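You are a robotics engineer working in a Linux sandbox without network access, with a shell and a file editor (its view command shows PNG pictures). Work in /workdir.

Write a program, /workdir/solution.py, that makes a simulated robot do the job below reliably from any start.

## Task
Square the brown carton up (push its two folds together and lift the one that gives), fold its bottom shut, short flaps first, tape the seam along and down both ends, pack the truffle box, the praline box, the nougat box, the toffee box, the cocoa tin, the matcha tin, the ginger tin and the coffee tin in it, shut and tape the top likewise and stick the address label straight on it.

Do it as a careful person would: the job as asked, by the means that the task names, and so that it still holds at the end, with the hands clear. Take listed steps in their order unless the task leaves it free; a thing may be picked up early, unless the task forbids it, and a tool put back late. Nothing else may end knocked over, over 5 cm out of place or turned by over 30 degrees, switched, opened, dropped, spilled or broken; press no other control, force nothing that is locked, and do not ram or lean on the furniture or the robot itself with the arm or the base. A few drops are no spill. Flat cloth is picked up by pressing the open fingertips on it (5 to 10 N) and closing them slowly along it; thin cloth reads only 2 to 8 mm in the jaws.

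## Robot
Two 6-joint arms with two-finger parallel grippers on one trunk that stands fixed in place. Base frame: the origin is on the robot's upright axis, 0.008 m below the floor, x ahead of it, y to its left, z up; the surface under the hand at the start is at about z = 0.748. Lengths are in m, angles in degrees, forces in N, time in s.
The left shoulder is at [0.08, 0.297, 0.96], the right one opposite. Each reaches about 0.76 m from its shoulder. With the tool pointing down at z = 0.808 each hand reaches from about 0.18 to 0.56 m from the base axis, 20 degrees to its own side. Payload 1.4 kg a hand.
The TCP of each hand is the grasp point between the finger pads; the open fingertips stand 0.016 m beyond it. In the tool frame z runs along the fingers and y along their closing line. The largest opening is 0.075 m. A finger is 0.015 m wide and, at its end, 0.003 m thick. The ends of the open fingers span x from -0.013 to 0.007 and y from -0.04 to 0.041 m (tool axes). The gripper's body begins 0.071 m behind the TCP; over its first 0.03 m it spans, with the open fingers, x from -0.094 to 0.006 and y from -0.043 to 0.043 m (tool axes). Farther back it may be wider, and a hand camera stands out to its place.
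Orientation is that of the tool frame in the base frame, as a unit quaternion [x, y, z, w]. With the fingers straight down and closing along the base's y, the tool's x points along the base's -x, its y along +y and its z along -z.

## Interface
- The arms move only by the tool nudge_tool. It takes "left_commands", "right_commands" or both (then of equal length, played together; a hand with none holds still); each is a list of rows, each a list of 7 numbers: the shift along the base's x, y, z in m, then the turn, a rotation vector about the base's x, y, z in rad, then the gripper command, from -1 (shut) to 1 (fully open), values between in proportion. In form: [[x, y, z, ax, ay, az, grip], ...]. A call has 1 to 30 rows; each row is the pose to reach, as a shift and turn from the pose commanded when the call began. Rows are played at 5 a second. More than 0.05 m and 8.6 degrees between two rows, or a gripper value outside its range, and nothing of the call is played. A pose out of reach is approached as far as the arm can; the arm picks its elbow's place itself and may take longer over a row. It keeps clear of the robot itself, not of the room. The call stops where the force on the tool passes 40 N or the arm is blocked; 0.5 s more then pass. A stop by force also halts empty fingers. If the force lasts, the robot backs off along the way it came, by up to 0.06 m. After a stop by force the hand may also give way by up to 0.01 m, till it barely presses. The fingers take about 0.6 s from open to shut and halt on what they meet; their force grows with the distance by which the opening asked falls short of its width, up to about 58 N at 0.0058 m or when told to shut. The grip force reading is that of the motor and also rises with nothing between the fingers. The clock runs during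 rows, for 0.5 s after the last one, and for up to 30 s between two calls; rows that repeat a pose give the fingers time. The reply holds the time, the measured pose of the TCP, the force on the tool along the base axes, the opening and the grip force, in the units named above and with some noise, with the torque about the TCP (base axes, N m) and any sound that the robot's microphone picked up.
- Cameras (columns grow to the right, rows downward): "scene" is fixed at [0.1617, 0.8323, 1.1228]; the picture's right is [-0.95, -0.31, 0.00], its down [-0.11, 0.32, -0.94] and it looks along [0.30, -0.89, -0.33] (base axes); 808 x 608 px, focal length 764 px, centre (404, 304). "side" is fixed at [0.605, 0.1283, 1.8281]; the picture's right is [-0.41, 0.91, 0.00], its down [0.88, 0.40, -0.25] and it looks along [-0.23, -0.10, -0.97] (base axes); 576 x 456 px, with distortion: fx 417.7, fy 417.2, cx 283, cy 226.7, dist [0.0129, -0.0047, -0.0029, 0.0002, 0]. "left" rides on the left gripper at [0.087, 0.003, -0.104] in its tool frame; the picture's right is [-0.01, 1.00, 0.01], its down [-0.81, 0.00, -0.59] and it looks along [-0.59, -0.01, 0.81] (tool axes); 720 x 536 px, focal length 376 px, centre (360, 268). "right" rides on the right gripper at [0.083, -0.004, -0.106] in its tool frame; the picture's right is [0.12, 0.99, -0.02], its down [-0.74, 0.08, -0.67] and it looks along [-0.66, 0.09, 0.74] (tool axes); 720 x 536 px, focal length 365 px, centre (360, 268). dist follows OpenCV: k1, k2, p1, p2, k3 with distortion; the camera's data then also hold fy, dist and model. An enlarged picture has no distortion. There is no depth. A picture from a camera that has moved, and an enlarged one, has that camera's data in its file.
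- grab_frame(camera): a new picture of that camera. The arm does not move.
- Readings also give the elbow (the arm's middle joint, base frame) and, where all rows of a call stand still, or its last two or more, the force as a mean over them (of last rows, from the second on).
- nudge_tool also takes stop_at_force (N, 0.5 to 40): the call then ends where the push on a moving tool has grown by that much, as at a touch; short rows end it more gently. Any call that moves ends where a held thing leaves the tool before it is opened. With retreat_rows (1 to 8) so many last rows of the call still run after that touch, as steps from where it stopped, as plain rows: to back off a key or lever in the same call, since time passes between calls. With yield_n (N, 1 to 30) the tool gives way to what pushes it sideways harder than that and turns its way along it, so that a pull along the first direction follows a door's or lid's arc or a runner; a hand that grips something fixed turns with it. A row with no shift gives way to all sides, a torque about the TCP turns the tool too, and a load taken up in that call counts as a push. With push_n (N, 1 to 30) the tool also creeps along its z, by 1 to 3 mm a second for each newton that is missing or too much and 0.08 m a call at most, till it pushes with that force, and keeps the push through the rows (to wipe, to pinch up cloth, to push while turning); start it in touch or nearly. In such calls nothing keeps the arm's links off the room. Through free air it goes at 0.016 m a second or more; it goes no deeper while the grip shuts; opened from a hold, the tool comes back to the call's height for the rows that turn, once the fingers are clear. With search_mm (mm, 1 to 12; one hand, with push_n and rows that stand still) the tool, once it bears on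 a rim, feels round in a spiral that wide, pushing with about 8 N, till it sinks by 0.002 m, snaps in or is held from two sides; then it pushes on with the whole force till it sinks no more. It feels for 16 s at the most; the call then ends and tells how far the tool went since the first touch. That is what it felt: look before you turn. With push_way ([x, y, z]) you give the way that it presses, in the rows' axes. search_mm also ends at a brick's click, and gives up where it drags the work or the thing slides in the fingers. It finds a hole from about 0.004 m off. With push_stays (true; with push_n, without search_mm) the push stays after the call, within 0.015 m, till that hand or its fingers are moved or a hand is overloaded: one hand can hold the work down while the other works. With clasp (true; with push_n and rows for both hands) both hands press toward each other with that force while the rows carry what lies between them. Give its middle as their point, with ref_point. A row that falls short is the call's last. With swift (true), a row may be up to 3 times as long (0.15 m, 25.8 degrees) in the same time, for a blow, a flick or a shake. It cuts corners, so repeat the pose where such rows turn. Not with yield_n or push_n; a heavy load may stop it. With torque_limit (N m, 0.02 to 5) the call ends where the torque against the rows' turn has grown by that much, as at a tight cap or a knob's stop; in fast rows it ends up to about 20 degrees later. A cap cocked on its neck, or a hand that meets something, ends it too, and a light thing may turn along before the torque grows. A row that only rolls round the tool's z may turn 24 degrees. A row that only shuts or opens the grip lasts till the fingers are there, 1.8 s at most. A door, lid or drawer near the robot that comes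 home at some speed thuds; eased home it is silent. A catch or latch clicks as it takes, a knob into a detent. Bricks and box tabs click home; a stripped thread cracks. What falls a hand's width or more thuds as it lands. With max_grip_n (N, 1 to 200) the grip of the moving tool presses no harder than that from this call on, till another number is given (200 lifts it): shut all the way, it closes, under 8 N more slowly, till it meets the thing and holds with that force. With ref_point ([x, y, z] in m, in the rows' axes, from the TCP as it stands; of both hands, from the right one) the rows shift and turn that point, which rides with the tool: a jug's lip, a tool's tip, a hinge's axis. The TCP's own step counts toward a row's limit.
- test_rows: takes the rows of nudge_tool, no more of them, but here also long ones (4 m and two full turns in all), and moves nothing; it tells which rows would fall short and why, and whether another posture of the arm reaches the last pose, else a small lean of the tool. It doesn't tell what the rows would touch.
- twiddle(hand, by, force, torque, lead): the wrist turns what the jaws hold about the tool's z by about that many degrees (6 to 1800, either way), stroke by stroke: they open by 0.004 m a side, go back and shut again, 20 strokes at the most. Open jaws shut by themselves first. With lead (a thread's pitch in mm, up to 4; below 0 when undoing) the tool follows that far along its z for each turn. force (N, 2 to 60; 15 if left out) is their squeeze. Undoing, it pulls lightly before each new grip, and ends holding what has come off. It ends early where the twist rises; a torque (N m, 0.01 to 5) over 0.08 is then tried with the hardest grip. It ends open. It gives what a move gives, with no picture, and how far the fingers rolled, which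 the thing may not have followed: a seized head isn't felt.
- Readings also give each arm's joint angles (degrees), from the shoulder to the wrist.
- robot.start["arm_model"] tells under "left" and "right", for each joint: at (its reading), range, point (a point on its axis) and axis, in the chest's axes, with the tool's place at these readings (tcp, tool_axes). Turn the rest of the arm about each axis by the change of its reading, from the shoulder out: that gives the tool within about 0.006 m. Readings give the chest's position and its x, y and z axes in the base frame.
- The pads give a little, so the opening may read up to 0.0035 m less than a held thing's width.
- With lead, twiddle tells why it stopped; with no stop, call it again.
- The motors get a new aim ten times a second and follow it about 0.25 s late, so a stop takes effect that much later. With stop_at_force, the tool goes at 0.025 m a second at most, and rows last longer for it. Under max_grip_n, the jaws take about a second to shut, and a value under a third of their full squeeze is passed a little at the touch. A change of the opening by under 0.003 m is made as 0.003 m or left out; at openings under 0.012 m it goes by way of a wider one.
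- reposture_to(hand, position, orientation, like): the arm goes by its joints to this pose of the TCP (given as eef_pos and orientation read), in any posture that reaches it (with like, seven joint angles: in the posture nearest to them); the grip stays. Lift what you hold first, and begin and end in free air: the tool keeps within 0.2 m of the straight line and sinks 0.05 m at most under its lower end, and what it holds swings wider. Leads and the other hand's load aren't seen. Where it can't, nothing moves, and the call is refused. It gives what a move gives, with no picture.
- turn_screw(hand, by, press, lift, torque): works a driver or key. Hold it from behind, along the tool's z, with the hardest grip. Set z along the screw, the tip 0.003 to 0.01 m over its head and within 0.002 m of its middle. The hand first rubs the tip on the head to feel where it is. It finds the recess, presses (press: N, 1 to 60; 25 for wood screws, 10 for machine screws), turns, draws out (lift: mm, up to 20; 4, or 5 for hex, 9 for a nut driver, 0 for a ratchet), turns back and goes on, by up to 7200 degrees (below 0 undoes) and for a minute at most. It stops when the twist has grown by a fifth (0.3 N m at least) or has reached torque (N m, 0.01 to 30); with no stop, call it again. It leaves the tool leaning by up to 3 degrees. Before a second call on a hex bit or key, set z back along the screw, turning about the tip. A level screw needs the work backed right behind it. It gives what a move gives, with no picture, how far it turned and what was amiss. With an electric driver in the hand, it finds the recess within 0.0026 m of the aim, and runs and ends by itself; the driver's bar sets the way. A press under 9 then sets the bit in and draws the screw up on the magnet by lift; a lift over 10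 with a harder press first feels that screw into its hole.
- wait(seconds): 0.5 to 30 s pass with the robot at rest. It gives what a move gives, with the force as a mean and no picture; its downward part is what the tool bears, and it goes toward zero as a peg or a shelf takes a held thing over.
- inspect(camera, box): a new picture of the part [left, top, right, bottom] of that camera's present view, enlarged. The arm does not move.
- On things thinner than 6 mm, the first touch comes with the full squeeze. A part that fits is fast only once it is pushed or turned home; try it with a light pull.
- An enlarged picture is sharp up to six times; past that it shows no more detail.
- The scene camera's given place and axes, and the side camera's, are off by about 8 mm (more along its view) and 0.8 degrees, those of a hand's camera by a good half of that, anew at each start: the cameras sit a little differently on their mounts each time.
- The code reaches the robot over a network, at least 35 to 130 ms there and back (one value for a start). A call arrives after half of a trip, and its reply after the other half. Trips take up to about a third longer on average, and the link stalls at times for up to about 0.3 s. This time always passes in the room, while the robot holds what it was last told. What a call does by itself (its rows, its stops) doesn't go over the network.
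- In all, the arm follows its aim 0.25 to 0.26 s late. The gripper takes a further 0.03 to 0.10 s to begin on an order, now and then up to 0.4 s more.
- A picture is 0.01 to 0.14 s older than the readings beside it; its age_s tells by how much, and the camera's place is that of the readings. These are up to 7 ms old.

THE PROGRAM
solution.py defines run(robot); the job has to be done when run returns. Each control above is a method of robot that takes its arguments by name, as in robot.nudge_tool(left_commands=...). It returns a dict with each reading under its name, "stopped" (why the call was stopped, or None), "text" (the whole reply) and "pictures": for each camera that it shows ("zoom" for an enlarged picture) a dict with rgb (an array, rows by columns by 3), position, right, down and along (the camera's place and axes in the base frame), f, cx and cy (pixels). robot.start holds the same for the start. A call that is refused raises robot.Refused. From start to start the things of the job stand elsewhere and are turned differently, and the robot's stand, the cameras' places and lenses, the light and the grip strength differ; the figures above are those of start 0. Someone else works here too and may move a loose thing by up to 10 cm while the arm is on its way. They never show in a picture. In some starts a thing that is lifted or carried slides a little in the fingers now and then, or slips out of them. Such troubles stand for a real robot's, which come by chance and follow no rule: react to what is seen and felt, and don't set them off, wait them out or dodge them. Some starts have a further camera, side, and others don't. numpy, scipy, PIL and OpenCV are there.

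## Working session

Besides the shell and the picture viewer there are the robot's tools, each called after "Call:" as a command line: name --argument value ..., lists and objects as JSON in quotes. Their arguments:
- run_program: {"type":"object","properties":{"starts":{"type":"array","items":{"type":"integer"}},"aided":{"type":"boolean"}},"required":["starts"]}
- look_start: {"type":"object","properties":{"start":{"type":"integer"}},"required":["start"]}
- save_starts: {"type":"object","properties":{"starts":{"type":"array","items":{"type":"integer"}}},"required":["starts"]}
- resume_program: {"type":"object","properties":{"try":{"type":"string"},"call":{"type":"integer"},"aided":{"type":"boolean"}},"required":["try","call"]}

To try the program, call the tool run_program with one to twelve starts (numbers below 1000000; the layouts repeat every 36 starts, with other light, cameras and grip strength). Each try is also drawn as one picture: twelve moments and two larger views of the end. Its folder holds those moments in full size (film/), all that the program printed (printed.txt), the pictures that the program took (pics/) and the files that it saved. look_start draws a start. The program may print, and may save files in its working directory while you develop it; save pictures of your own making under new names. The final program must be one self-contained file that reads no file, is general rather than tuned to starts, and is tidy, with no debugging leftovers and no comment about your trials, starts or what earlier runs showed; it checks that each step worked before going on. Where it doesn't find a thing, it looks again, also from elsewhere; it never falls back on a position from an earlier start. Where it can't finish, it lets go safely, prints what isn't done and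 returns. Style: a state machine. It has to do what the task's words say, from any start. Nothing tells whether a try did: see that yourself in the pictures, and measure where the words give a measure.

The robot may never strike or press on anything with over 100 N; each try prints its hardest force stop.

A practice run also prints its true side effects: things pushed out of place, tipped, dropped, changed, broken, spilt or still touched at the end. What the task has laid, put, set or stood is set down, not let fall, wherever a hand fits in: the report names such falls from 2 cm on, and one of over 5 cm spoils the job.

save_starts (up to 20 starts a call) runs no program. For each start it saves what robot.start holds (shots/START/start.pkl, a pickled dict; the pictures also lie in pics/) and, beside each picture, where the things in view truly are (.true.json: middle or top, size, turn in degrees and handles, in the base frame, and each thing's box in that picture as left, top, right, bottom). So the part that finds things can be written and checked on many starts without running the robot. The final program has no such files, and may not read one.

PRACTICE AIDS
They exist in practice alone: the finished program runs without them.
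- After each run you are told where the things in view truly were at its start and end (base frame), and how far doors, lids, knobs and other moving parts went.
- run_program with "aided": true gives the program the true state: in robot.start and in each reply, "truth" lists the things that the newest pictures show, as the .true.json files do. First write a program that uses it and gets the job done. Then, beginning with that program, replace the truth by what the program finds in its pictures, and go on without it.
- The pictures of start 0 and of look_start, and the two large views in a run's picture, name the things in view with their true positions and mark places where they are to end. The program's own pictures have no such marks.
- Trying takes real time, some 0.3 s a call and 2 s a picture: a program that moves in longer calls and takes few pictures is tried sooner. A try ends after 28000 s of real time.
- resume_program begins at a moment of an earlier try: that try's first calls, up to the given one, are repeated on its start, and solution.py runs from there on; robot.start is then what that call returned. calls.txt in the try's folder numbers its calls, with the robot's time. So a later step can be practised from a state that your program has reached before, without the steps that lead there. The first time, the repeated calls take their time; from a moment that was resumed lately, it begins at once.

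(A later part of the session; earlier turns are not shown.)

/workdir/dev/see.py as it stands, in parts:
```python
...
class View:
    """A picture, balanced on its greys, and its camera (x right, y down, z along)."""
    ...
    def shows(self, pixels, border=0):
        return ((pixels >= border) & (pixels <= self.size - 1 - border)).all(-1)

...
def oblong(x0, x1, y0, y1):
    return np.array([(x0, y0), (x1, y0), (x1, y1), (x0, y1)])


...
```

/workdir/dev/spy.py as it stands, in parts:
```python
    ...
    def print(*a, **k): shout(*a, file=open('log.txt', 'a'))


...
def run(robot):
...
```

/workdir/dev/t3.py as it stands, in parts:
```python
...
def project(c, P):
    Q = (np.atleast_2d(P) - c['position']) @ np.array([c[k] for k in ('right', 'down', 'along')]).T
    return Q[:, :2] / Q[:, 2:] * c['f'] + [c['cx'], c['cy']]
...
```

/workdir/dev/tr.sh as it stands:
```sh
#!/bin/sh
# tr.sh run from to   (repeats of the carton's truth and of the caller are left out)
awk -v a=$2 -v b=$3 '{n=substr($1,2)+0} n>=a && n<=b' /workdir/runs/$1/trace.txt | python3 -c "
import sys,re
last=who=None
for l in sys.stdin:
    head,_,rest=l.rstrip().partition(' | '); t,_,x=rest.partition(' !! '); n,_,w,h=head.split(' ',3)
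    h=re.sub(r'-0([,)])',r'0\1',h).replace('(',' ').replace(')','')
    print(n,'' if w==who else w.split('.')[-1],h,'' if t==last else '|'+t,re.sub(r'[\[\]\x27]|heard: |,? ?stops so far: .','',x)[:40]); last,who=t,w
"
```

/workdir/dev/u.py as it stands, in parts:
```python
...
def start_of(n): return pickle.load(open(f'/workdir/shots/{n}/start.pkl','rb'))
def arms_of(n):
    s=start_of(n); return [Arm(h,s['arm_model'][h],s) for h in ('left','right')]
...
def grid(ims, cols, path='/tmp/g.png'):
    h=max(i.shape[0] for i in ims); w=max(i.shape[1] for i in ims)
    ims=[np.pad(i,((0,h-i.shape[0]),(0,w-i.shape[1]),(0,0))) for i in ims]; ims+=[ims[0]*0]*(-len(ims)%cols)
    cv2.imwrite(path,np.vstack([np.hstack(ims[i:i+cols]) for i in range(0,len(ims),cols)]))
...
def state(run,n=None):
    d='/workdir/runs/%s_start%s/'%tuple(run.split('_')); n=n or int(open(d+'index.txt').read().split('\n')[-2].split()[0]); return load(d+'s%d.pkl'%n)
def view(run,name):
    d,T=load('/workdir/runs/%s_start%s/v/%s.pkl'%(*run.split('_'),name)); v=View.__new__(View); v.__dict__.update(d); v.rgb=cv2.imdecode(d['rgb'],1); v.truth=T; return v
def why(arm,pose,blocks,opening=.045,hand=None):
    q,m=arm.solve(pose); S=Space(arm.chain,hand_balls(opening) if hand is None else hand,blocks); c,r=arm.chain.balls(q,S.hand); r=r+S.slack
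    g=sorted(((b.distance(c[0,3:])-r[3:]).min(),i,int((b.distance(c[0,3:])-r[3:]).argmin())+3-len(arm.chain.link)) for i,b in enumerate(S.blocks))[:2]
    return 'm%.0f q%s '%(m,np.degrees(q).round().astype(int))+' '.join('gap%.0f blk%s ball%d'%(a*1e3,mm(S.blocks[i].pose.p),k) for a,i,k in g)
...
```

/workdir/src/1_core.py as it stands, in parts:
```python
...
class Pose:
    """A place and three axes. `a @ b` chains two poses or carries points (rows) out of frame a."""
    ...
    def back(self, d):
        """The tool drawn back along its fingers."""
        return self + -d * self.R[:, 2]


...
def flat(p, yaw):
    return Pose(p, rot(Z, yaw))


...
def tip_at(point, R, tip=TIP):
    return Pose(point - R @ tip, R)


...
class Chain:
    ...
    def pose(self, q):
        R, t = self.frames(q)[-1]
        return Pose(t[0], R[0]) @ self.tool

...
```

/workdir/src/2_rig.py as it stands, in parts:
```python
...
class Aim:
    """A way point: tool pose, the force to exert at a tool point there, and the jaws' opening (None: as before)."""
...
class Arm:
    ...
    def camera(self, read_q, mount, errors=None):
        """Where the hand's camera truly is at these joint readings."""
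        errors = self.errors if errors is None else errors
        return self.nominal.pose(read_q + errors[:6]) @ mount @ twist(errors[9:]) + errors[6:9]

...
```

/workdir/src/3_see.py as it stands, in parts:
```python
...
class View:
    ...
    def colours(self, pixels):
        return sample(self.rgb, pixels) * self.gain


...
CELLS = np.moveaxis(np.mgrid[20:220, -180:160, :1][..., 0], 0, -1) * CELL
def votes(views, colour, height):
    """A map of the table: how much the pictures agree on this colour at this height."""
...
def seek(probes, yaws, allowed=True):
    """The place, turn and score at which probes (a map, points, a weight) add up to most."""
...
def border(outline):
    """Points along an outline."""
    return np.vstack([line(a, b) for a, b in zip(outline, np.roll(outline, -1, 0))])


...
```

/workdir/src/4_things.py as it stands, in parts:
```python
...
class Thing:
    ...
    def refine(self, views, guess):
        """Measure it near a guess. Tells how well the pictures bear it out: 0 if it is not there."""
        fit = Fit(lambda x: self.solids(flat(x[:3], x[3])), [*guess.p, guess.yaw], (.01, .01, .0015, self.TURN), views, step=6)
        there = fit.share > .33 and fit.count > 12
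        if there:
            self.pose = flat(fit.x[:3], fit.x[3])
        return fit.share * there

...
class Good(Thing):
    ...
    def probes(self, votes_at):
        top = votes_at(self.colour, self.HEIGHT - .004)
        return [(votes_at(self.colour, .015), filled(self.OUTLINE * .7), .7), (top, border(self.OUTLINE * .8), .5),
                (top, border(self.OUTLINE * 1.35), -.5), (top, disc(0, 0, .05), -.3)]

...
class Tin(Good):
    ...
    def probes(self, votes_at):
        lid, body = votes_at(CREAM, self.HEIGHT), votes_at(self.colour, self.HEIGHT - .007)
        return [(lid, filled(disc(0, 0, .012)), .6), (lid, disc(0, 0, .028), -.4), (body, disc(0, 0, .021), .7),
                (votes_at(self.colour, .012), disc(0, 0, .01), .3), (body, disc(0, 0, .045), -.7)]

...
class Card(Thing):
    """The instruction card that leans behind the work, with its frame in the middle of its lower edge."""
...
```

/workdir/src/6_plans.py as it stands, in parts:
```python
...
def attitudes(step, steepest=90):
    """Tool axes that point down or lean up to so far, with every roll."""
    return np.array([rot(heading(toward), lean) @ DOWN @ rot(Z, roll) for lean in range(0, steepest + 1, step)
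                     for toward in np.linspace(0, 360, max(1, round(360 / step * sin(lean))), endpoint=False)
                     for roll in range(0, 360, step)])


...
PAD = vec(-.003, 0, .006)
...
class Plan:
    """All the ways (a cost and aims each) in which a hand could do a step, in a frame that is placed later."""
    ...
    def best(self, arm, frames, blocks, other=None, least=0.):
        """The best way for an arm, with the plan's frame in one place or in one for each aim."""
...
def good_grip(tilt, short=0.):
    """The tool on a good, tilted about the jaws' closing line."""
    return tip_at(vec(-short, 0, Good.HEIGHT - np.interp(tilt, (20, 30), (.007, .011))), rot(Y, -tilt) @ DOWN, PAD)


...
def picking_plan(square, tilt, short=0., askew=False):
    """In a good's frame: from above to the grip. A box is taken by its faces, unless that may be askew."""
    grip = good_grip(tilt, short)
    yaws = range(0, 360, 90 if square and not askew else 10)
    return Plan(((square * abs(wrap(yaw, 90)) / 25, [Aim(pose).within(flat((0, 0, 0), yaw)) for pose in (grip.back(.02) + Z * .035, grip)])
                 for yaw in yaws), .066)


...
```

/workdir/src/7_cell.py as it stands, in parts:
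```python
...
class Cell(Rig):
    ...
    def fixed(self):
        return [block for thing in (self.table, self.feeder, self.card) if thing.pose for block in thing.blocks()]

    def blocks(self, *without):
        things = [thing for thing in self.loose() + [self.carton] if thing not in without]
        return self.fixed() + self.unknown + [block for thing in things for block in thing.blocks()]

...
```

View /tmp/g.png

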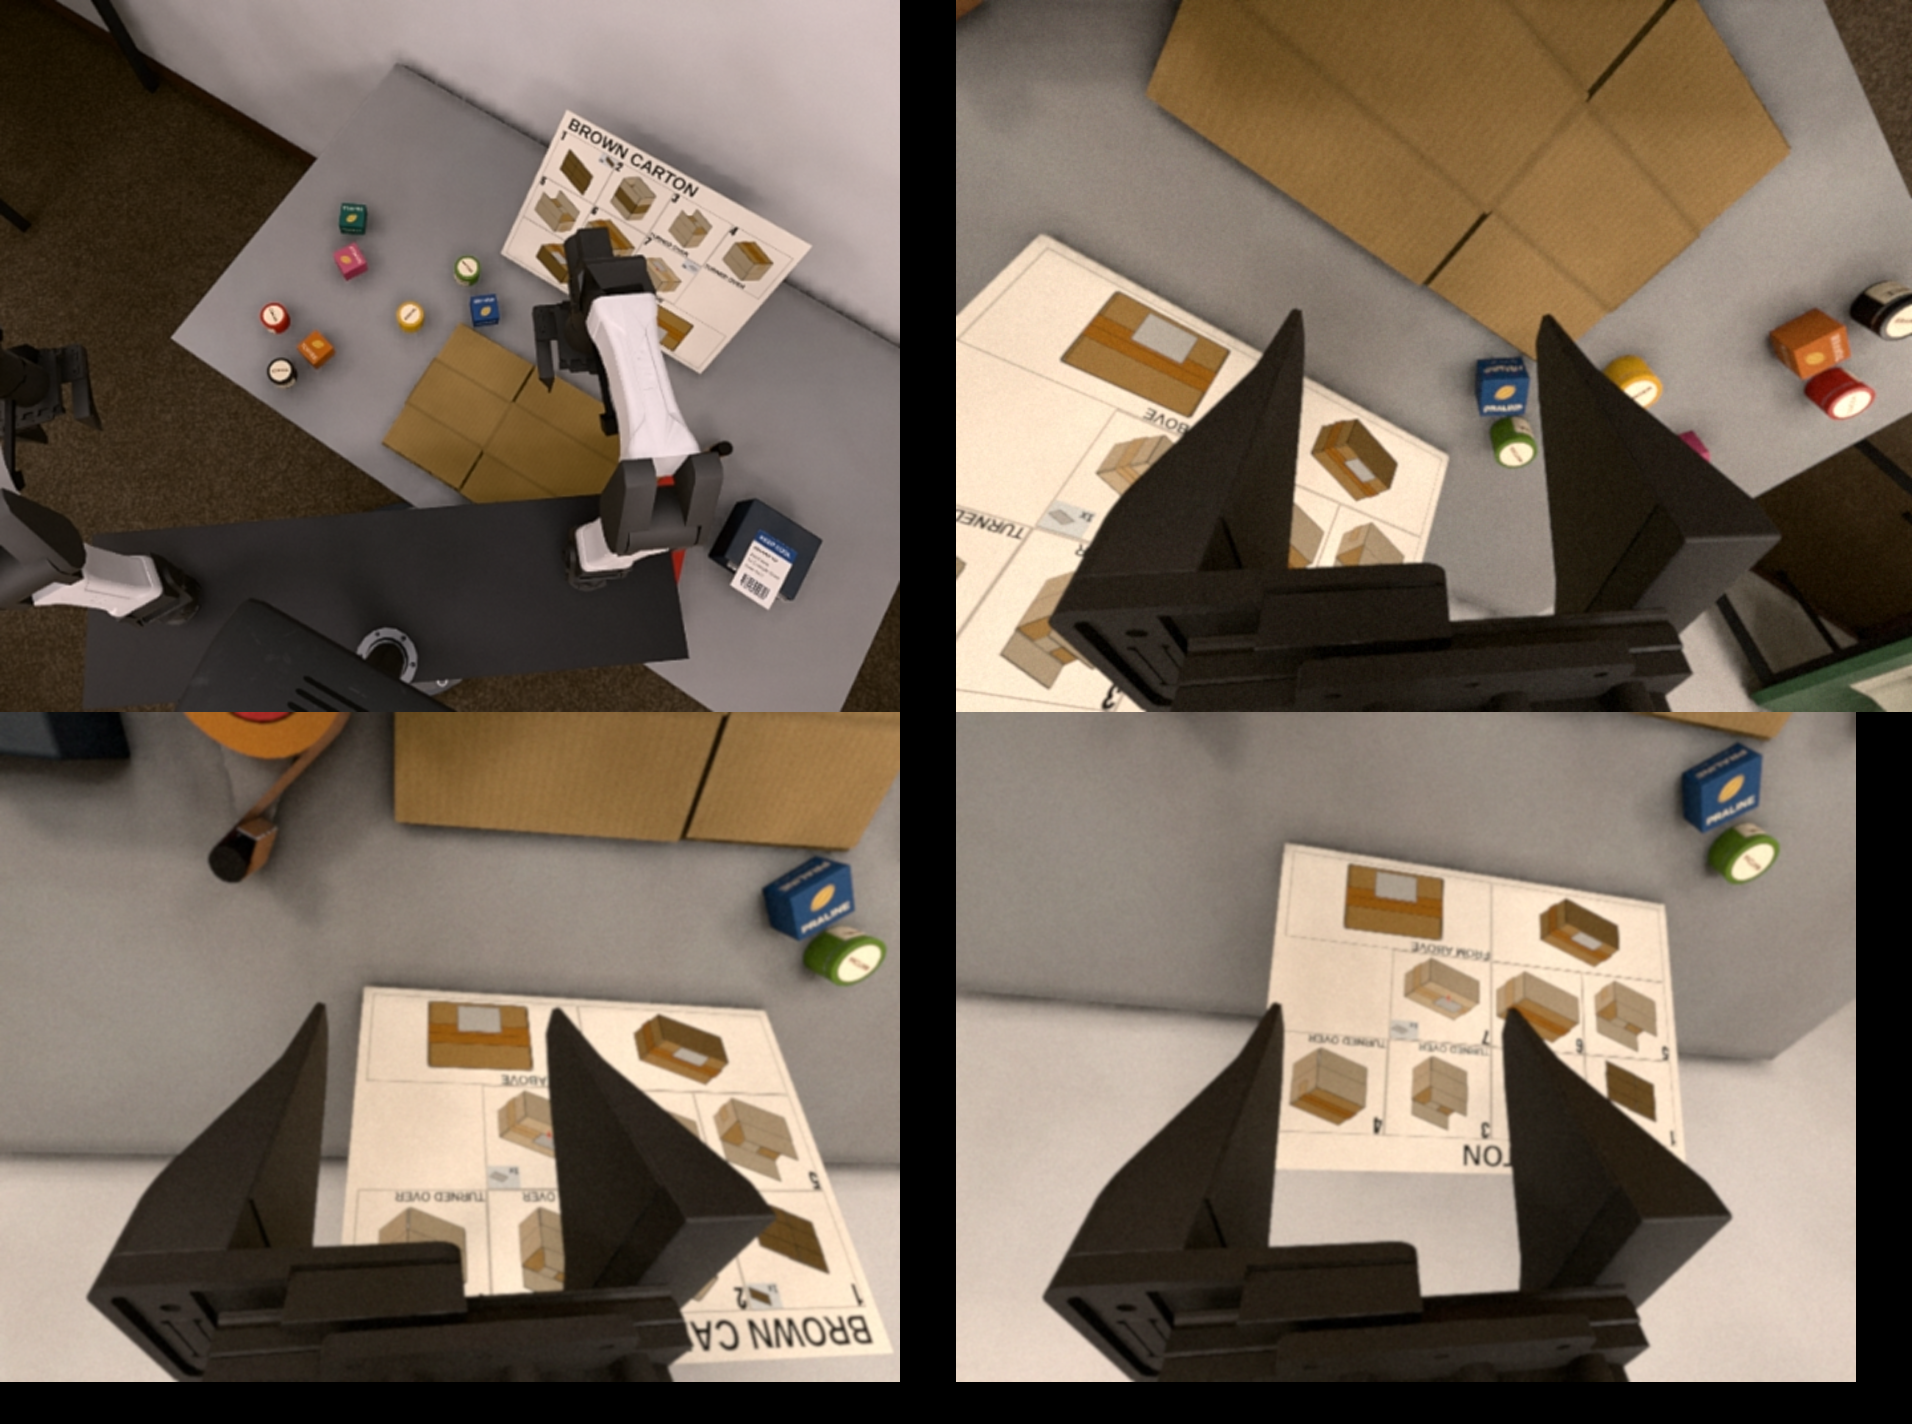

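```bash
cd /workdir; cat src/6_plans.py
```

```text
# ---------------------------------------------------------------- choosing how a hand does a step

def attitudes(step, steepest=90):
    """Tool axes that point down or lean up to so far, with every roll."""
    return np.array([rot(heading(toward), lean) @ DOWN @ rot(Z, roll) for lean in range(0, steepest + 1, step)
                     for toward in np.linspace(0, 360, max(1, round(360 / step * sin(lean))), endpoint=False)
                     for roll in range(0, 360, step)])


DOWN, NOWHERE = frame(-Z, -X), np.zeros((0, 4))
ATTITUDES = attitudes(15)
PAD = vec(-.003, 0, .006)
FINGER_TIP = np.array([(x, y, .016) for x in (-.013, .007) for y in (-.0023, .0023)])


def touch(point, R, way, force=0):
    """The shut fingertips bear on a point, with the corner or edge that is foremost along a way."""
    ahead = FINGER_TIP @ (way @ R)
    at = FINGER_TIP[ahead > ahead.max() - 1e-4].mean(0)
    return Aim(tip_at(point, R, at), way * force, None, at)


def ease(gap):
    """1 for a gap that is ample, 0 for one that is too tight."""
    return np.minimum(gap / .015 + .3, 1)


class Step:
    """One hand's way through a step. Its merit is 1 at best, and 0 or less where it can't be done."""

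    def __init__(self, merit=-1., arm=None, aims=(), hand=None):
        self.merit, self.arm, self.aims, self.hand = merit, arm, aims, hand

    @cached_property
    def balls(self):
        return self.arm.balls(np.array([self.arm.solve(aim.pose)[0] for aim in self.aims]), self.hand)

    @property
    def swept(self):
        """Centres and radii of all the room that the arm needs on the way."""
        centres, radii = self.balls
        return centres.reshape(1, -1, 3), np.tile(radii, len(centres))


class Plan:
    """All the ways (a cost and aims each) in which a hand could do a step, in a frame that is placed later."""

    def __init__(self, ways, opening=0, near=(), load=None):
        costs, self.ways = zip(*ways)
        self.P, self.R = (np.array([[getattr(aim.pose, part) for aim in way] for way in self.ways]) for part in 'pR')
        self.hand, self.near = hand_balls(opening), near
        room = np.ones(len(costs))
        for block in near:
            centres = self.P[:, :, None] + self.hand[:, :3] @ self.R.swapaxes(2, 3)
            room = np.minimum(room, ease((block.distance(centres) - self.hand[:, 3])[..., 8:].min((1, 2))))
        self.kept = np.flatnonzero(room > 0)
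        self.P, self.R, self.room, self.worth = (k[self.kept] for k in (self.P, self.R, room, np.exp(-np.array(costs))))
        self.hand = self.hand if load is None else np.vstack([self.hand, load])

    def best(self, arm, frames, blocks, other=None, least=0.):
        """The best way for an arm, with the plan's frame in one place or in one for each aim."""
        frames = frames if isinstance(frames, list) else [frames] * self.P.shape[1]
        p, R = np.array([f.p for f in frames]), np.array([f.R for f in frames])
        Q, margin = arm.chain.solve_all(((R @ self.P[..., None])[..., 0] + p).reshape(-1, 3), (R @ self.R).reshape(-1, 3, 3))
        Q, bound = Q.reshape(-1, len(frames), 6), np.minimum(margin.reshape(-1, len(frames)).min(1) / 16, self.room)
        order, space, chosen = np.argsort(-bound * self.worth), Space(arm.chain, self.hand, blocks, other), None
        for start in range(0, len(order), 12):
            some = order[start:start + 12]
            if bound[some[0]] * self.worth[some[0]] <= least:
                break
            gaps = space.gaps(Q[some].reshape(-1, 6)).reshape(len(some), -1).min(1)
            centres, radii = arm.chain.balls(Q[some].reshape(-1, 6), NOWHERE)
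            centres = (centres.reshape(len(some), len(frames), -1, 3) - p[:, None]) @ R
            for block in self.near:
                gaps = np.minimum(gaps, (block.distance(centres) - radii).min((1, 2)))
            merits = np.minimum(bound[some], ease(gaps)) * self.worth[some]
            if merits.max() > least:
                least, chosen = float(merits.max()), self.ways[self.kept[some[merits.argmax()]]]
        return Step(least, arm, [aim.within(f) for aim, f in zip(chosen, frames)], self.hand) if chosen else Step()


def finest(steps):
    return max(steps, key=lambda step: step.merit)


def pick_best(choices, merit, enough=1.):
    """Of (worth, choice) pairs, the choice for which worth times merit(choice, least) is most, or None."""
    best, chosen = 0, None
    for worth, choice in sorted(choices, key=lambda pair: -pair[0]):
        if worth * enough <= best * 1.05:
            break
        value = worth * min(merit(choice, best / worth), enough)
        if value > best + 1e-6:
            best, chosen = value, choice
    return chosen


# ---------------------------------------------------------------- the ways of each step

OPENING = ((9, 18), (18, 15), (30, 9), (45, 6), (60, 4), (75, 3), (90, 2.5))
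BENDING = (90, 100, 110, 120, 130, 138)


@cache
def squaring_plan(side, off, start):
    """The frame lies on the table under the left fold, x toward the right one.

    The aims: over the table, beside the fold, at it, through the corner angles of OPENING, then those of BENDING.
    The left fingertips bear on the lower board of their fold, the right fingers' flank on the upper board of theirs.
    """
    angles = [start] + [max(a, start) for a, _ in OPENING]

    def way(turn, tilt):
        def tip(x, z, lean, force, down=0):
            return touch(vec(x, off, z), rot(X, tilt) @ rot(Y, -side * lean) @ frame(-Z, turn * Y), -Z).exerting((side * force, 0, -down))

        forces = np.interp(angles, *zip(*OPENING))
        if side > 0:
            opening = [tip(-BOARD * sin(a), .001, np.interp(a, (30, 75), (24, 34)), force, force / 6) for a, force in zip(angles, forces)]
            bending = [tip(-.007, .05, 40, 0)] + [tip(-.006, .05, 58, a / 35) for a in BENDING]
        else:
            opening = [tip(LONG + .001 + SHORT * cos(a) + BOARD * sin(a), max(SHORT * sin(a) - .004 - a / 9000, .003), 7, force)
                       for a, force in zip(angles, forces)]
            bending = [tip(LONG + (.007 - .05 * cos(a)) / sin(a) + .14 * cos(a), .14 * sin(a), 24, a / 35) for a in (90, *BENDING)]
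        beside = opening[0].exerting() + -X * side * .016
        return [beside + Z * .02, beside, *opening, *bending]

    return Plan((abs(tilt) / 25, way(turn, tilt)) for turn in (1, -1) for tilt in range(-30, 31, 10))


@cache
def sliding_plan(side, across, corner, lying, closed, *folds):
    """The frame lies on the table under the carton's middle.

    The shut fingertips bear on one end of a lying carton, from the table. The open jaws come astride a corner of a standing one.
    """
    carton = Carton(Pose(), corner, closed, dict(zip(ENDS + SIDES, folds))).placed(vec(0, 0, 0), 0, lying)
    if lying:
        opening, inward, point = 0, X * side, vec(-side * (LONG / 2 + BOARD) - cos(corner) * SHORT / 2, 0, .001)
        force = inward * 7 - Z * (2.5 if side > 0 else .5)
    else:
        opening, inward, point = .04, unit(vec(side, -across, 0)), vec(-side * (LONG / 2 + BOARD), across * (SHORT / 2 + BOARD), 0)
        force, point = unit(point) * (-10 if closed else -6), point + Z * (carton.depth - .03)

    def way(turn, tilt, lean):
        beside = np.cross(Z, inward)
        R = rot(inward, tilt) @ rot(beside, -lean) @ frame(-Z, turn * (beside if lying else inward))
        aim = touch(point + inward * opening / 2 * cos(tilt), R, -Z if lying else inward)
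        near = aim.exerting(force * Z)
        return [aim + (Z * .023 - inward * (.025 + opening / 4)), near + inward * -.015, near + inward * .004] + [aim.exerting(force)] * 5

    tilts = range(-30, 31, 10) if lying else range(-50, 51, 10)
    return Plan(((abs(tilt) / (40 if lying else 160) + lean / 200, way(turn, tilt, lean))
                 for turn, tilt, lean in product((1, -1), tilts, range(25, 66, 10))), opening, carton.blocks())


@cache
def pinch_plan(side, corner, leads):
    """In the carton's frame: the jaws come over a flap's free edge, then hold it, bent outward by each of the leads."""
    carton = Carton(corner=corner)
    hinge, half = carton.hinge(side)

    def way(turn, slant, off, share):
        poses = [hinge @ Pose((BOARD / 2, off, .057), rot(Y, lead * share) @ rot(X, slant) @ frame(-Z, turn * Y)) for lead in leads]
        return [Aim(pose) for pose in [poses[0].back(.05 / cos(slant) ** .5), *poses]]

    ways = ((abs(slant) / 400 + abs(off) * 3 + abs(share - 1) / 5, way(turn, slant, off, share)) for turn, slant, off, share in product(
        (1, -1), range(-60, 61, 12), np.linspace(-.4, .4, 5) * half, (.5, 1, 1.4) if any(leads) else (1,)))
    return Plan(ways, .04, carton.blocks([side]) + [Block(hinge @ Pose((BOARD / 2, 0, .03)), (0, half, .03))])


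@cache
def edge_plan(side, start=0):
    """In the carton's frame: the fingertips lie across a flap's free edge and press it down along its arc."""
    carton = Carton(folds=dict.fromkeys(ENDS, 95 * (side in SIDES)) | {'front': 45 * (side == 'back')})
    hinge, half = carton.hinge(side)
    force, lowest = (9, -.045) if side in ENDS else (13, .003)
    arc = [(rot(Y, -a) @ vec(BOARD * min(.5 + a / 60, 1), 0, FLAP) + X * .008 * (a / 52) ** 2, np.interp(a, (25, 52), (force, 4)))
           for a in [start] + [a for a in (6, 13, 22, 32, 42, 52) if a > start + 4]]
    points = [(arc[0][0] + Z * .014, 0), *arc, *((vec(-.056, 0, z), 4) for z in np.linspace(.03, lowest, 5 if side in ENDS else 3))]
    ways = ((abs(lean) / 300 + abs(off) * 2 + abs(skew) / 120,
             [Aim(tip_at(p + vec(.005 * (turn < 0), off, 0), rot(Z, skew) @ rot(X, lean) @ frame(-Z, turn * X)), -Z * f).within(hinge)
              for p, f in points])
            for turn, lean, skew, off in product((1, -1)[:1 + (side in SIDES)], range(-40, 41, 10), range(-30, 31, 15), np.linspace(-.5, .5, 5) * half))
    return Plan(ways, 0, carton.blocks([side]))


@cache
def keeping_plan(end, side):
    """In the carton's frame: the fingertips come between the long flaps and keep a short one down while one of those closes."""
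    carton = Carton(folds=dict.fromkeys(ENDS, 90))
    sweep = [Block(carton.flap(side, fold) @ Pose(Z * FLAP / 2), (BOARD, LONG / 2, FLAP / 2)) for fold in (20, 40)]
    sign, ways = vec(1 if end == 'right' else -1, 1 if side == 'front' else -1, 1), []
    for R, x, y in product(ATTITUDES, (.047, .065, .08), (0, .025, .045)):
        aim = touch(sign * (x, y, -.004), R, -Z, 1)
        ways.append((.3 * (1 + R[2, 2]), [aim.exerting() + (Z * .03 - R[:, 2] * (.02, 0, .02)), aim]))
    return Plan(ways, 0, carton.blocks(ENDS) + sweep)


@cache
def squeeze_plan(side):
    """In the carton's frame: the open jaws come down astride an end wall and its bent flap, and close on both."""
    carton = Carton(folds=dict.fromkeys(ENDS, 70))
    points = ((-.012, .05, 0), (-.012, 0, 3), (-.012, -.03, 3), (-.003, -.03, 0))

    def way(turn, lean, tilt, off):
        R = rot(X, lean) @ rot(Y, tilt) @ frame(-Z, turn * Y)
        return [Aim(tip_at(vec(x, off, z), R), -Z * f).within(carton.hinge(side)[0]) for x, z, f in points]

    return Plan(((abs(k[1]) / 200 + abs(k[2]) / 70 + abs(k[3]) * 2, way(*k)) for k in product(
        (1, -1), range(-40, 41, 10), (-10, 0, 10), (-.04, -.02, 0, .02, .04))), Arm.FULL, carton.blocks([side]))


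@cache
def shutting_plan():
    """In the carton's frame: the open hand comes down astride the seam's left end and holds both long flaps shut."""
    def way(lean):
        R = rot(Y, lean) @ DOWN
        return [touch(vec(-.08, 0, BOARD + z), R, -Z).exerting(-Z * force, opening) for z, force, opening in (
            (.075, 0, .075), (.04, 2, .075), (.02, 6, .075), (.01, 8, .06), (0, 10, .05), (0, 14, .05))]

    return Plan(((abs(lean + 10) / 200, way(lean)) for lean in range(-50, 31, 10)), Arm.FULL, Carton(folds=SHUT).blocks(SIDES))


SHUT = dict.fromkeys(ENDS + SIDES, 90)
STEADY = ((-.04, .06), (0, .06), (.04, .06))


@cache
def dab_plan(*points):
    """In the carton's frame: the shut fingertips come down on one of these points of its top, not so flat that they dig in."""
    return Plan(((.7 * (1 + R[2, 2]) + abs(R[2, 0]) * .2 + max(abs(R[2, 1]) - .62, 0) * 8, [touch(vec(*p, BOARD), R, -Z)])
                 for p in points for R in attitudes(15, 60)), 0, Carton(folds=SHUT).blocks())


def gun_grip(reverse):
    """The tool on the gun's handle; reversed, its camera is on the side of the roll."""
    return Pose((-.045 if reverse else -.065, -.0175, .026), frame(sin(20) * X - cos(20) * Z, X if reverse else -X))


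@cache
def gun_plan(reverse):
    return Plan([(0, [Aim(gun_grip(reverse) + Z * .06), Aim(gun_grip(reverse))])], .045)


@cache
def nudging_plan(far):
    """In the gun's frame: the fingertips come down behind the roll and push it ahead."""
    return Plan((1 + R[2, 2] + abs(R[0, 0]) / 4, [touch(vec(x, .016, z), R, X) for x, z in ((-.035, .08), (-.035, .03), (far - .018, .03))])
                for R in attitudes(15, 30) if R[0, 2] > .1 and abs(R[0, 0]) < .5)


def rolling(grip, x, z, pitch, force=(0, 0, 0)):
    """In the carton's frame: the gun's roller on the line of the seam, the gun pitched about it."""
    R = rot(Y, pitch + 90) @ rot(X, 90)
    return Aim(tip_at(vec(x, 0, z), R, Gun.ROLLER) @ grip, force, None, grip.inv() @ Gun.ROLLER)


AT_WALL, ON_TOP, TAB = LONG / 2 + BOARD + Gun.ROLLER_RADIUS, BOARD + Gun.ROLLER_RADIUS, .058
TAPING = ((AT_WALL + .03, -.053, 10), (AT_WALL, -.053, 10), (AT_WALL, .01, 10), (.06, ON_TOP, 0), (0, ON_TOP, -10),
          (-.05, ON_TOP, -25), (-.1, ON_TOP, -52), (-AT_WALL, .005, -55), (-AT_WALL, -.06, -55), (-AT_WALL - .03, -.06, -34))


@cache
def taping_plan(first=0):
    grip = gun_grip(True)
    return Plan([(0, [rolling(grip, *k) for k in TAPING[first:]])], .02, load=Gun('').balls(grip.inv()))


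PIVOT = vec(0, -.055, -.04)


@cache
def pivot_plan(side):
    """The frame lies amid the two fingertips that hold the carton by its end walls. They come beside it, touch it, then press.

    They bear on a corner, for the carton to swing about, but not on their narrow edges, which are slippery.
    """
    inward = X * side

    def way(R):
        aim = touch(-inward * (LONG / 2 + BOARD), R, inward)
        return [aim + inward * -.02, aim + inward * .006] + [aim.exerting(inward * 9 + Z * .5)] * 7

    ways = ((max(abs(abs(R[0, 0]) - .3) - .05, 0) * 2 + .1 - .1 * R[0, 2] * side, way(R))
            for R in ATTITUDES if R[0, 2] * side > .3 and abs(R[0, 0]) < max(abs(R[0, 1]) * .85, .35))
    return Plan(ways, 0, [Block(Pose(), (LONG / 2, .2, .2))])


OFF_MIDDLE = .005


def good_grip(tilt, short=0.):
    """The tool on a good, tilted about the jaws' closing line."""
    return tip_at(vec(-short, 0, Good.HEIGHT - np.interp(tilt, (20, 30), (.007, .011))), rot(Y, -tilt) @ DOWN, PAD)


@cache
def dragging_plan():
    """The frame lies amid a good's top, x away from the arm: the shut fingers hook over its far rim and draw it nearer."""
    return Plan((tilt / 25 + abs(roll) / 150, [touch(vec(x, 0, z), rot(Y, -tilt) @ DOWN @ rot(Z, roll), -Z, force)
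                                               for x, z, force in ((.028, .02, 0), (.032, -.003, 4), (-.005, -.003, 4))])
                for tilt, roll in product(range(45, 70, 3), range(-90, 91, 15)))


@cache
def picking_plan(square, tilt, short=0., askew=False):
    """In a good's frame: from above to the grip. A box is taken by its faces, unless that may be askew."""
    grip = good_grip(tilt, short)
    yaws = range(0, 360, 90 if square and not askew else 10)
    return Plan(((square * abs(wrap(yaw, 90)) / 25, [Aim(pose).within(flat((0, 0, 0), yaw)) for pose in (grip.back(.02) + Z * .035, grip)])
                 for yaw in yaws), .066)


@cache
def righting_plan():
    """In a lying good's frame: the jaws take it aslant, from the side of its lid, so that they can stand it up."""
    grips = [Good.ON_SIDE @ good_grip(tilt, .006) @ tip_at(PAD, rot(Z, roll), PAD) for tilt, roll in ((50, 0), (40, 180))]
    return Plan(((0, [Aim(grip.back(.02) + Z * .04), Aim(grip)]) for grip in grips), .066)


@cache
def packing_plan(tilt, x, y, z, square):
    """In the carton's frame: a good goes down between the flaps in five aims, swung clear of its neighbour, then to its place.

    Then the hand rises off it. By a box it comes down again on the side of the carton's middle, and pushes it to the wall.
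    """
    def way(yaw, cant, entry):
        def aim(across, high, lean, swing=0):
            return Aim(tip_at(vec(x + .1 * sin(swing), across, z + high) + grip @ TIP, rot(Y, -swing) @ rot(X, lean) @ grip.R))

        grip, out = flat((0, 0, 0), yaw) @ good_grip(tilt, OFF_MIDDLE), np.sign(y)
        first, last = vec(y / 2 + entry / 1200, FLAP + .02 - z, entry), vec(y, 0, cant + 200 * y * square)
        push = [aim(out * far, high, cant + 200 * out * far) for far, high in ((-.018, .034), (-.018, .004), (.036, .004)) if square]
        down = [aim(*(last + (first - last) * share), 5 * (x > 0)) for share in (1, .75, .5, .25, .11)]
        return [*down, aim(*last), aim(y, .034, last[2]), *push]

    yaws = (0, 180) if square else (-20, -10, 0, 10, 20, 160, 170, 180, 190, 200)
    return Plan(((abs(cant) / 30 + abs(entry) / 200 + abs(wrap(yaw, 180)) / 100, way(yaw, cant, entry)) for yaw, cant, entry in product(
        yaws, (-4, 0, 4) if square else (-8, -4, 0, 4, 8), range(-30, 31, 10))), .056, Carton(closed=True).blocks())


def label_grip(skew, turn, dip=0):
    """The tool on the label's free end, in the label's frame. The jaws come askew, and bend that end squarely up."""
    return Pose((-.038, 0, 0), rot(Y, dip)) @ tip_at(-X * .008 * abs(sin(skew)), frame(heading(skew), turn * heading(skew + 90)))


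@cache
def label_plan(skew, turn, laying):
    """In the label's frame. To take it, the jaws come before its free end, onto it, up with it as they close, and off.

    To lay it, its far end touches first and the jaws come down on an arc about that. The last three aims draw them away.
    """
    def way(dip):
        arc = [.085 * vec(1 - cos(a), 0, sin(a)) for a in np.linspace(dip + 10, dip / 3, 5)]
        shifts = (arc[0] + Z * .015, *arc, *(arc[-1] + vec(*k) for k in ((-.012, 0, 0), (-.025, 0, .01), (-.025, 0, .04)))) if laying else (
            -X * .035, X * 0, .021 * vec(1 - cos(dip), 0, sin(dip)), Z * .03, vec(-.01, 0, .05), vec(-.04, 0, .08))
        return [Aim(label_grip(skew, turn, dip) + shift) for shift in shifts]

    return Plan(((dip / 120, way(dip)) for dip in range(12, 73 if laying else 61, 4)), .012 if laying else .03)
```

```bash
cd /workdir; cat src/5_carton.py; dev/tr.sh 116_start28 90 107 | cut -c1-150; dev/tr.sh 116_start33 568 576 | cut -c1-120;  dev/tr.sh 116_start29 400 440 | grep -v settle | cut -c1-100
```

```text
# ---------------------------------------------------------------- the carton

LONG, SHORT, WALL, FLAP, BOARD, SLOT = .23, .16, .101, .08, .0035, .0043
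ENDS, SIDES = ('right', 'left'), ('front', 'back')


class Carton:
    """The carton. Its frame lies amid the hinges of the open end, z out of that end, x toward the right wall."""

    def __init__(self, pose=Pose(), corner=90, closed=False, folds=None):
        self.pose, self.corner, self.closed = pose, corner, closed
        self.folds = dict.fromkeys(ENDS + SIDES, 0) | (folds or {})
        self.depth = WALL + (BOARD if closed else FLAP)

    def changed(self, pose=None, corner=None, **folds):
        return Carton(pose or self.pose, corner or self.corner, self.closed, self.folds | folds)

    def placed(self, foot, yaw, lying=False):
        """On the table with the middle of its walls over a point: open end up, or lying on its front wall."""
        if not lying:
            return self.changed(flat(foot + Z * self.depth, yaw))
        R = rot(Z, yaw) @ rot(X, 90)
        return self.changed(Pose(foot + Z * (BOARD + SHORT / 2 * sin(self.corner)) + R[:, 2] * WALL / 2, R))

    def facing(self, yaw):
        """The same standing carton, with its walls named so that its frame is turned about this far."""
        if abs(wrap(self.pose.yaw - yaw)) < 90:
            return self
        return self.changed(self.pose @ flat((0, 0, 0), 180), **dict(zip(ENDS[::-1] + SIDES[::-1], self.folds.values())))

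    @property
    def lying(self):
        return self.pose.R[2, 2] < .7

    @property
    def middle(self):
        return self.pose @ vec(0, 0, -WALL / 2)

    @property
    def foot(self):
        return vec(*self.middle[:2], self.points()[:, 2].min())

    def points(self):
        """Points all over the room that it takes."""
        u, v, w = np.mgrid[-.5:.5:8j, -.5:.5:6j, -self.depth:FLAP * cos(min(self.folds.values())):8j].reshape(3, -1)
        return self.pose @ np.column_stack([u * (LONG + 2 * BOARD) + v * SHORT * cos(self.corner),
                                            v * (SHORT * sin(self.corner) + 2 * BOARD), w])

    def hinge(self, side):
        """Frame on the middle of a flap's hinge, x out of the wall, and half the hinge's length."""
        across, sign = heading(self.corner), 1 if side in ('right', 'back') else -1
        if side in SIDES:
            return self.pose @ flat(sign * across * SHORT / 2, sign * 90), LONG / 2
        return self.pose @ flat(vec(sign * LONG / 2, 0, -BOARD), self.corner - sign * 90), SHORT / 2

    def flap(self, side, fold):
        """Frame on the middle of the hinge: z toward the flap's free edge, x out of its outer face."""
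        return self.hinge(side)[0] @ Pose(R=rot(Y, -fold))

    def blocks(self, without=()):
        blocks = []
        for side, fold in self.folds.items():
            hinge, half = self.hinge(side)
            blocks.append(Block(hinge @ Pose((BOARD / 2, 0, -self.depth / 2)), (BOARD / 2, half, self.depth / 2)))
            if side not in without:
                blocks.append(Block(self.flap(side, fold) @ Pose((BOARD / 2, 0, FLAP / 2)), (BOARD / 2, half, FLAP / 2)))
        return blocks

    def halo(self):
        """The room that it may take if it has been pushed a little."""
        base = flat(self.foot, self.pose.yaw)
        return Block(base, np.abs(base.inv() @ self.points()).max(0) + (.025, .025, 0))

    def solids(self):
        solids = []
        for side, fold in self.folds.items():
            hinge, half = self.hinge(side)
            height, sheet = WALL - 2 * BOARD * (side in ENDS), oblong(0, BOARD, SLOT - half, half - SLOT)
            far = hinge @ Pose((0, 0, -height), rot(X, 180) @ rot(Y, -90 * self.closed))
            solids += [Solid(hinge, oblong(0, BOARD, -half, half), -height, 0, BROWN),
                       Solid(hinge @ Pose(R=rot(Y, -fold)), sheet, 0, FLAP, BROWN, fold < 75),
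                       Solid(far, sheet, 0, FLAP, BROWN, not self.closed)]
        return solids
#90 settle l 322,137,21 e -1,1,-1 F -4,0,1 w18 r 484,-250,23 e 1,1,0 F -2,-1,0 w0 | | 
#94 open_up l 318,144,-3 e -5,6,1 F -2,3,9 w0 r 487,-253,-2 e 3,0,2 F 2,0,6 w0 |  
#95  l 318,143,-2 e -5,5,0 F -1,4,3 w0 r 486,-253,-1 e 2,0,-2 F 2,0,1 w0 |  
#96 settle l 318,142,-2 e -5,4,0 F -6,6,7 w0 r 484,-253,0 e 0,0,-1 F 0,0,0 w0 |  
#97  l 318,142,-2 e -4,4,0 F -4,5,7 w0 |  
#98  l 318,142,-2 e -4,4,0 F -2,9,12 w1 |  
#99  l 319,141,-2 e -4,3,0 F -4,11,13 w1 |  
#100 open_up l 321,138,-1 e 0,0,0 F 1,0,0 w0 r 477,-237,0 e 0,0,0 F -1,0,1 w0  stopped in row 5 (left hand): the force 
#103  l 328,128,1 e 0,5,3 F -2,8,5 w0 r 476,-234,1 e -2,5,0 F 1,-6,-1 w0 |  
#104  l 331,124,3 e 2,0,5 F -8,20,6 w0 r 471,-229,14 e -7,8,-4 F 7,-18,-1 w0 |  
#105  l 328,128,0 e 1,3,2 F -2,9,7 w0 r 472,-219,104 e 11,-22,1 F 4,-10,1 w0 |  
#106  l 321,137,15 e -2,0,-3 F 2,0,-3 w0 r 480,-255,15 e -3,-1,-6 F -1,0,0 w0 |  
#107 draw_back l 321,135,16 e 0,0,0 F -1,0,1 w20 r 480,-253,16 e 1,0,0 F 1,0,0 w20 |  
#568 shove l 434,5,29 e -4,0,0 F 3,-2,0 w0 | | 
#569  l 415,15,27 e 1,-3,-3 F 4,-2,-2 w0 |  
#570 thread l 417,3,70 e -2,-3,-6 F -1,0,-2 w0 |  
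#571  l 419,4,119 e 0,-2,-5 F -1,0,-1 w0 |  
#572  l 419,7,170 e 1,1,-4 F 4,-4,1 w0 |  
#573  l 419,5,223 e 1,-1,0 F -2,2,-1 w0 |  
#574 draw_back l 420,2,225 e 1,-3,2 F -1,2,-1 w20 r 289,-452,238 e 1,0,0 F -1,0,0 w74 |  
#575  l 418,5,266 e 0,-5,-1 F 0,1,-1 w20 |  
#576  r 288,-450,265 e 0,1,1 F -3,1,-2 w74 |  
#401 lower l 403,520,28 e 2,2,4 F 1,2,0 w46 |  
#403 lower l 400,518,19 e 0,-1,1 F 0,-1,2 w46 |  
#404 release l 400,518,18 e -1,0,1 F 0,0,0 w64 |  
#405 back_off l 397,518,82 e -3,-1,-6 F 1,-1,-2 w64 |  
#406 travel l 694,487,73 e 3,2,5 F 8,3,0 w64 |  
#408  l 691,484,68 e 1,-1,0 F 7,2,0 w64 |  
#410 draw_back l 695,484,69 e 4,0,1 F 0,0,0 w75 r 556,-269,204 e 0,0,0 F 0,0,-1 w75 |  
#411  l 683,477,162 e 4,-2,2 F -6,-2,-1 w75 |  
#412  r 554,-288,253 e 2,0,-6 F -1,0,-2 w75 |  
#413 travel l 386,63,276 e 4,0,-3 F 2,0,1 w75 r 339,-210,308 e 0,0,0 F 2,-1,1 w75 |  
#417 travel l 403,583,122 e 3,-4,0 F 0,-3,0 w75 |  
#419  l 438,399,115 e 3,0,-3 F -1,-1,1 w75 |  
#422  l 434,361,94 e 4,-1,0 F -2,0,2 w75 |  
#424  l 530,245,183 e 3,-1,0 F -2,3,-1 w75 |  
#428 travel l 735,496,61 e 4,-4,3 F -6,-2,2 w0 |  
#430  l 730,499,53 e -1,0,-5 F -2,-1,-1 w0 |  
#431  l 732,500,60 e 1,0,2 F 5,1,-2 w0 |  
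#433 drag_good l 728,501,36 e -3,0,2 F -3,-1,3 w0 |  
#434  l 696,488,65 e 0,-2,1 F 1,1,-1 w0 |  
#436 travel l 688,484,70 e 4,0,2 F -5,-2,0 w64 |  
#438  l 682,484,63 e -2,-1,-4 F 5,2,0 w64 |  
#439  l 682,484,68 e -1,0,0 F -4,0,-1 w64 |  
```

```bash
cd /workdir; dev/q <<'E'
from u import *
j=state('116_33',573); g=j.goods[2]; print(g.pose.p,g.pose.yaw,j.table.z,j.left.chain.base)
for tilt in (0,15,30,40,46):
    pl=picking_plan(True,tilt,0,True)
    print(tilt,[round(pl.best(j.left,g.pose,b).merit,2) for b in (j.blocks(g),j.fixed(),[])], why(j.left,flat(g.pose.p,37+180)@good_grip(tilt),j.fixed(),.066),'|',why(j.left,flat(g.pose.p,0)@good_grip(-tilt),j.fixed(),.066))
# general grips
def general():
    ways=[]
    for R in attitudes(10,60):
        if abs(R[2,1])<.3:
            grip=tip_at(Z*.027,R,PAD); ways.append((0,[Aim(grip.back(.02)+Z*.035),Aim(grip)]))
    return Plan(ways,.066)
G=general()
for x in (.19,.21,.23,.25,.27,.29):
    print(x,' '.join('%d/%d'%(max(0,10*max(picking_plan(False,t,0,True).best(j.left,Pose((x,y,j.table.z)),j.table.blocks()).merit for t in (0,15,30,40,46))),max(0,10*G.best(j.left,Pose((x,y,j.table.z)),j.table.blocks()).merit)) for y in np.arange(0,.62,.04)))
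E
```

```text
[0.215 0.416 0.747] 75.91156058359833 0.7475062115469912 [0.061 0.299 0.92 ]
0 [-1.0, -1.0, -1.0] m-62 q[-37  -4 161  23  90 180] gap-64 blk(20,0,620) ball44 gap14 blk(572,-38,648) ball39 | m31 q[-31  11 144  25  90 -31] gap-21 blk(20,0,620) ball34 gap14 blk(572,-38,648) ball40
15 [-1.0, -1.0, -1.0] m-62 q[-37   9 146  40  90 180] gap-48 blk(20,0,620) ball44 gap15 blk(572,-38,648) ball39 | m43 q[-26  24 132  38  97 -25] gap0 blk(20,0,620) ball34 gap12 blk(572,-38,648) ball40
30 [-1.0, -1.0, -1.0] m-62 q[-37  23 132  55  90 180] gap-30 blk(20,0,620) ball44 gap11 blk(572,-38,648) ball3 | m36 q[-23  37 119  52 101 -20] gap10 blk(572,-38,648) ball40 gap27 blk(20,0,620) ball34
40 [-1.0, -1.0, -1.0] m-62 q[-37  32 122  65  90 180] gap-16 blk(20,0,620) ball44 gap11 blk(572,-38,648) ball3 | m27 q[-22  47 110  61 104 -17] gap-4 blk(572,-38,648) ball44 gap46 blk(20,0,620) ball3
46 [-1.0, -1.0, -1.0] m-62 q[-37  38 117  71  90 180] gap-8 blk(20,0,620) ball44 gap11 blk(572,-38,648) ball3 | m21 q[-21  52 105  67 105 -15] gap-15 blk(572,-38,648) ball44 gap46 blk(20,0,620) ball3
0.19 0/10 0/10 0/10 0/10 0/10 0/10 0/10 0/10 0/10 0/10 0/10 0/10 0/10 5/10 10/10 10/10
0.21 0/10 0/10 0/10 0/10 0/10 0/10 0/10 0/10 0/10 0/10 0/10 0/10 5/10 10/10 10/10 10/10
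0.23 6/10 5/10 3/10 3/10 3/10 3/10 3/10 3/10 3/10 3/10 3/10 6/10 10/10 10/10 10/10 10/10
0.25 10/10 10/10 10/10 10/10 10/10 10/10 10/10 10/10 10/10 10/10 10/10 10/10 10/10 10/10 10/10 10/10
0.27 10/10 10/10 10/10 10/10 10/10 10/10 10/10 10/10 10/10 10/10 10/10 10/10 10/10 10/10 10/10 10/10
0.29 10/10 10/10 10/10 10/10 10/10 10/10 10/10 10/10 10/10 10/10 10/10 10/10 10/10 10/10 10/10 10/10
```

```bash
cd /workdir; cp -r src /tmp/src_114; cat dev/ed.py | head -30; cat >> dev/u.py <<'E'
def run_of(n): return '%d_%d'%(114 if n<26 else 116,n)
def surveyed(run):
    """job after the survey and its calibrated survey views"""
    d='/workdir/runs/%s_start%s/'%tuple(run.split('_')); j=state(run,int(open(d+'index.txt').readline().split()[0]))
    V=[view(run,k) for k in sorted((f[:-4] for f in os.listdir(d+'v') if int(f[:-5])<=43),key=lambda k:int(k[:-1]))]
    for v in V:
        v.arm=v.arm and getattr(j,v.arm); v.pose=v.arm.camera(v.read_q,v.mount) if v.arm else v.given@j.scene_error
    return j,V
def topview(V,z):
    tot,cnt=0,1e-3
    for v in V:
        P=CELLS+Z*z; px=v.project(P); s=v.shows(P,px)[...,None]; tot=tot+v.colours(px)*s; cnt=cnt+s
    return np.clip(tot/cnt*150,0,255).astype(np.uint8)[::-1,::-1,::-1].copy()
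E
dev/q <<'E'
from u import *
ims=[]
for n in (23,24,32,33):
    j,V=surveyed(run_of(n)); ims.append(cv2.resize(topview(V,j.table.z),None,fx=2,fy=2))
    pr=j.card.probes(lambda c,z:votes(V,c,j.table.z+z)); pl,yaw,sc=seek(pr,Card.YAWS); print(n,pl,yaw,sc,j.card.refine(V,flat(pl+Z*j.table.z,yaw)))
# platform outline in scene views
for n in (23,22):
    s=start_of(n); A=arms_of(n)
    for cam in ('scene','side')[:1+(n==23)]:
        v=View(s['pictures'][cam],A); im=v.rgb[:,:,::-1].copy()
        for z,col in ((.895,(0,255,0)),(.83,(0,0,255))):
            for p in v.project(np.insert(border(oblong(-.115,.155,-.49,.49))[::2],2,z,1)): 
                if abs(p).max()<3000: cv2.circle(im,tuple(p.astype(int).tolist()),1,col,-1)
        ims.append(cv2.resize(cv2.convertScaleAbs(im,alpha=1.8),(680,512)))
grid(ims,3)
E
```

```text
"""ed(file, old, new): exact single replacement in src."""
import glob
def ed(part, old, new):
    f,=glob.glob('/workdir/src/%s_*.py'%part) if not str(part).endswith('.py') else ['/workdir/dev/'+part]
    s=open(f).read(); assert s.count(old)==1,(f,s.count(old),old[:70]); open(f,'w').write(s.replace(old,new))
def put(part, name, new):
    """Replace the whole def/class called name (Class.method allowed as just method if unique)."""
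    import ast
    f,=glob.glob('/workdir/src/%s_*.py'%part) if not str(part).endswith('.py') else ['/workdir/dev/'+part]
    s=open(f).read(); tree=ast.parse(s); scope=tree
    if '.' in name:
        c,name=name.split('.'); scope,=[n for n in tree.body if getattr(n,'name',0)==c]
    cands=[n for top in scope.body for n in [top]+(top.body if isinstance(top,ast.ClassDef) else []) if getattr(n,'name',0)==name]
    assert len(cands)==1,(name,len(cands)); n=cands[0]; L=s.split('\n'); a=min([n.lineno]+[d.lineno for d in n.decorator_list])-1
    new=new.strip('\n'); L[a:n.end_lineno+(0 if new else 1+(n.col_offset==0))]=new.split('\n') if new else []
    open(f,'w').write('\n'.join(L))
23 [ 0.49 -0.4   0.  ] -38 1.3305010795593262 0.690439878139765
24 [0.29 0.31 0.  ] -6 1.1750339269638062 0.0
32 [ 0.65  -0.055  0.   ] -4 1.3535233736038208 0.6938376923273886
33 [0.665 0.025 0.   ] 0 1.2133909463882446 0.6883660573859393
```

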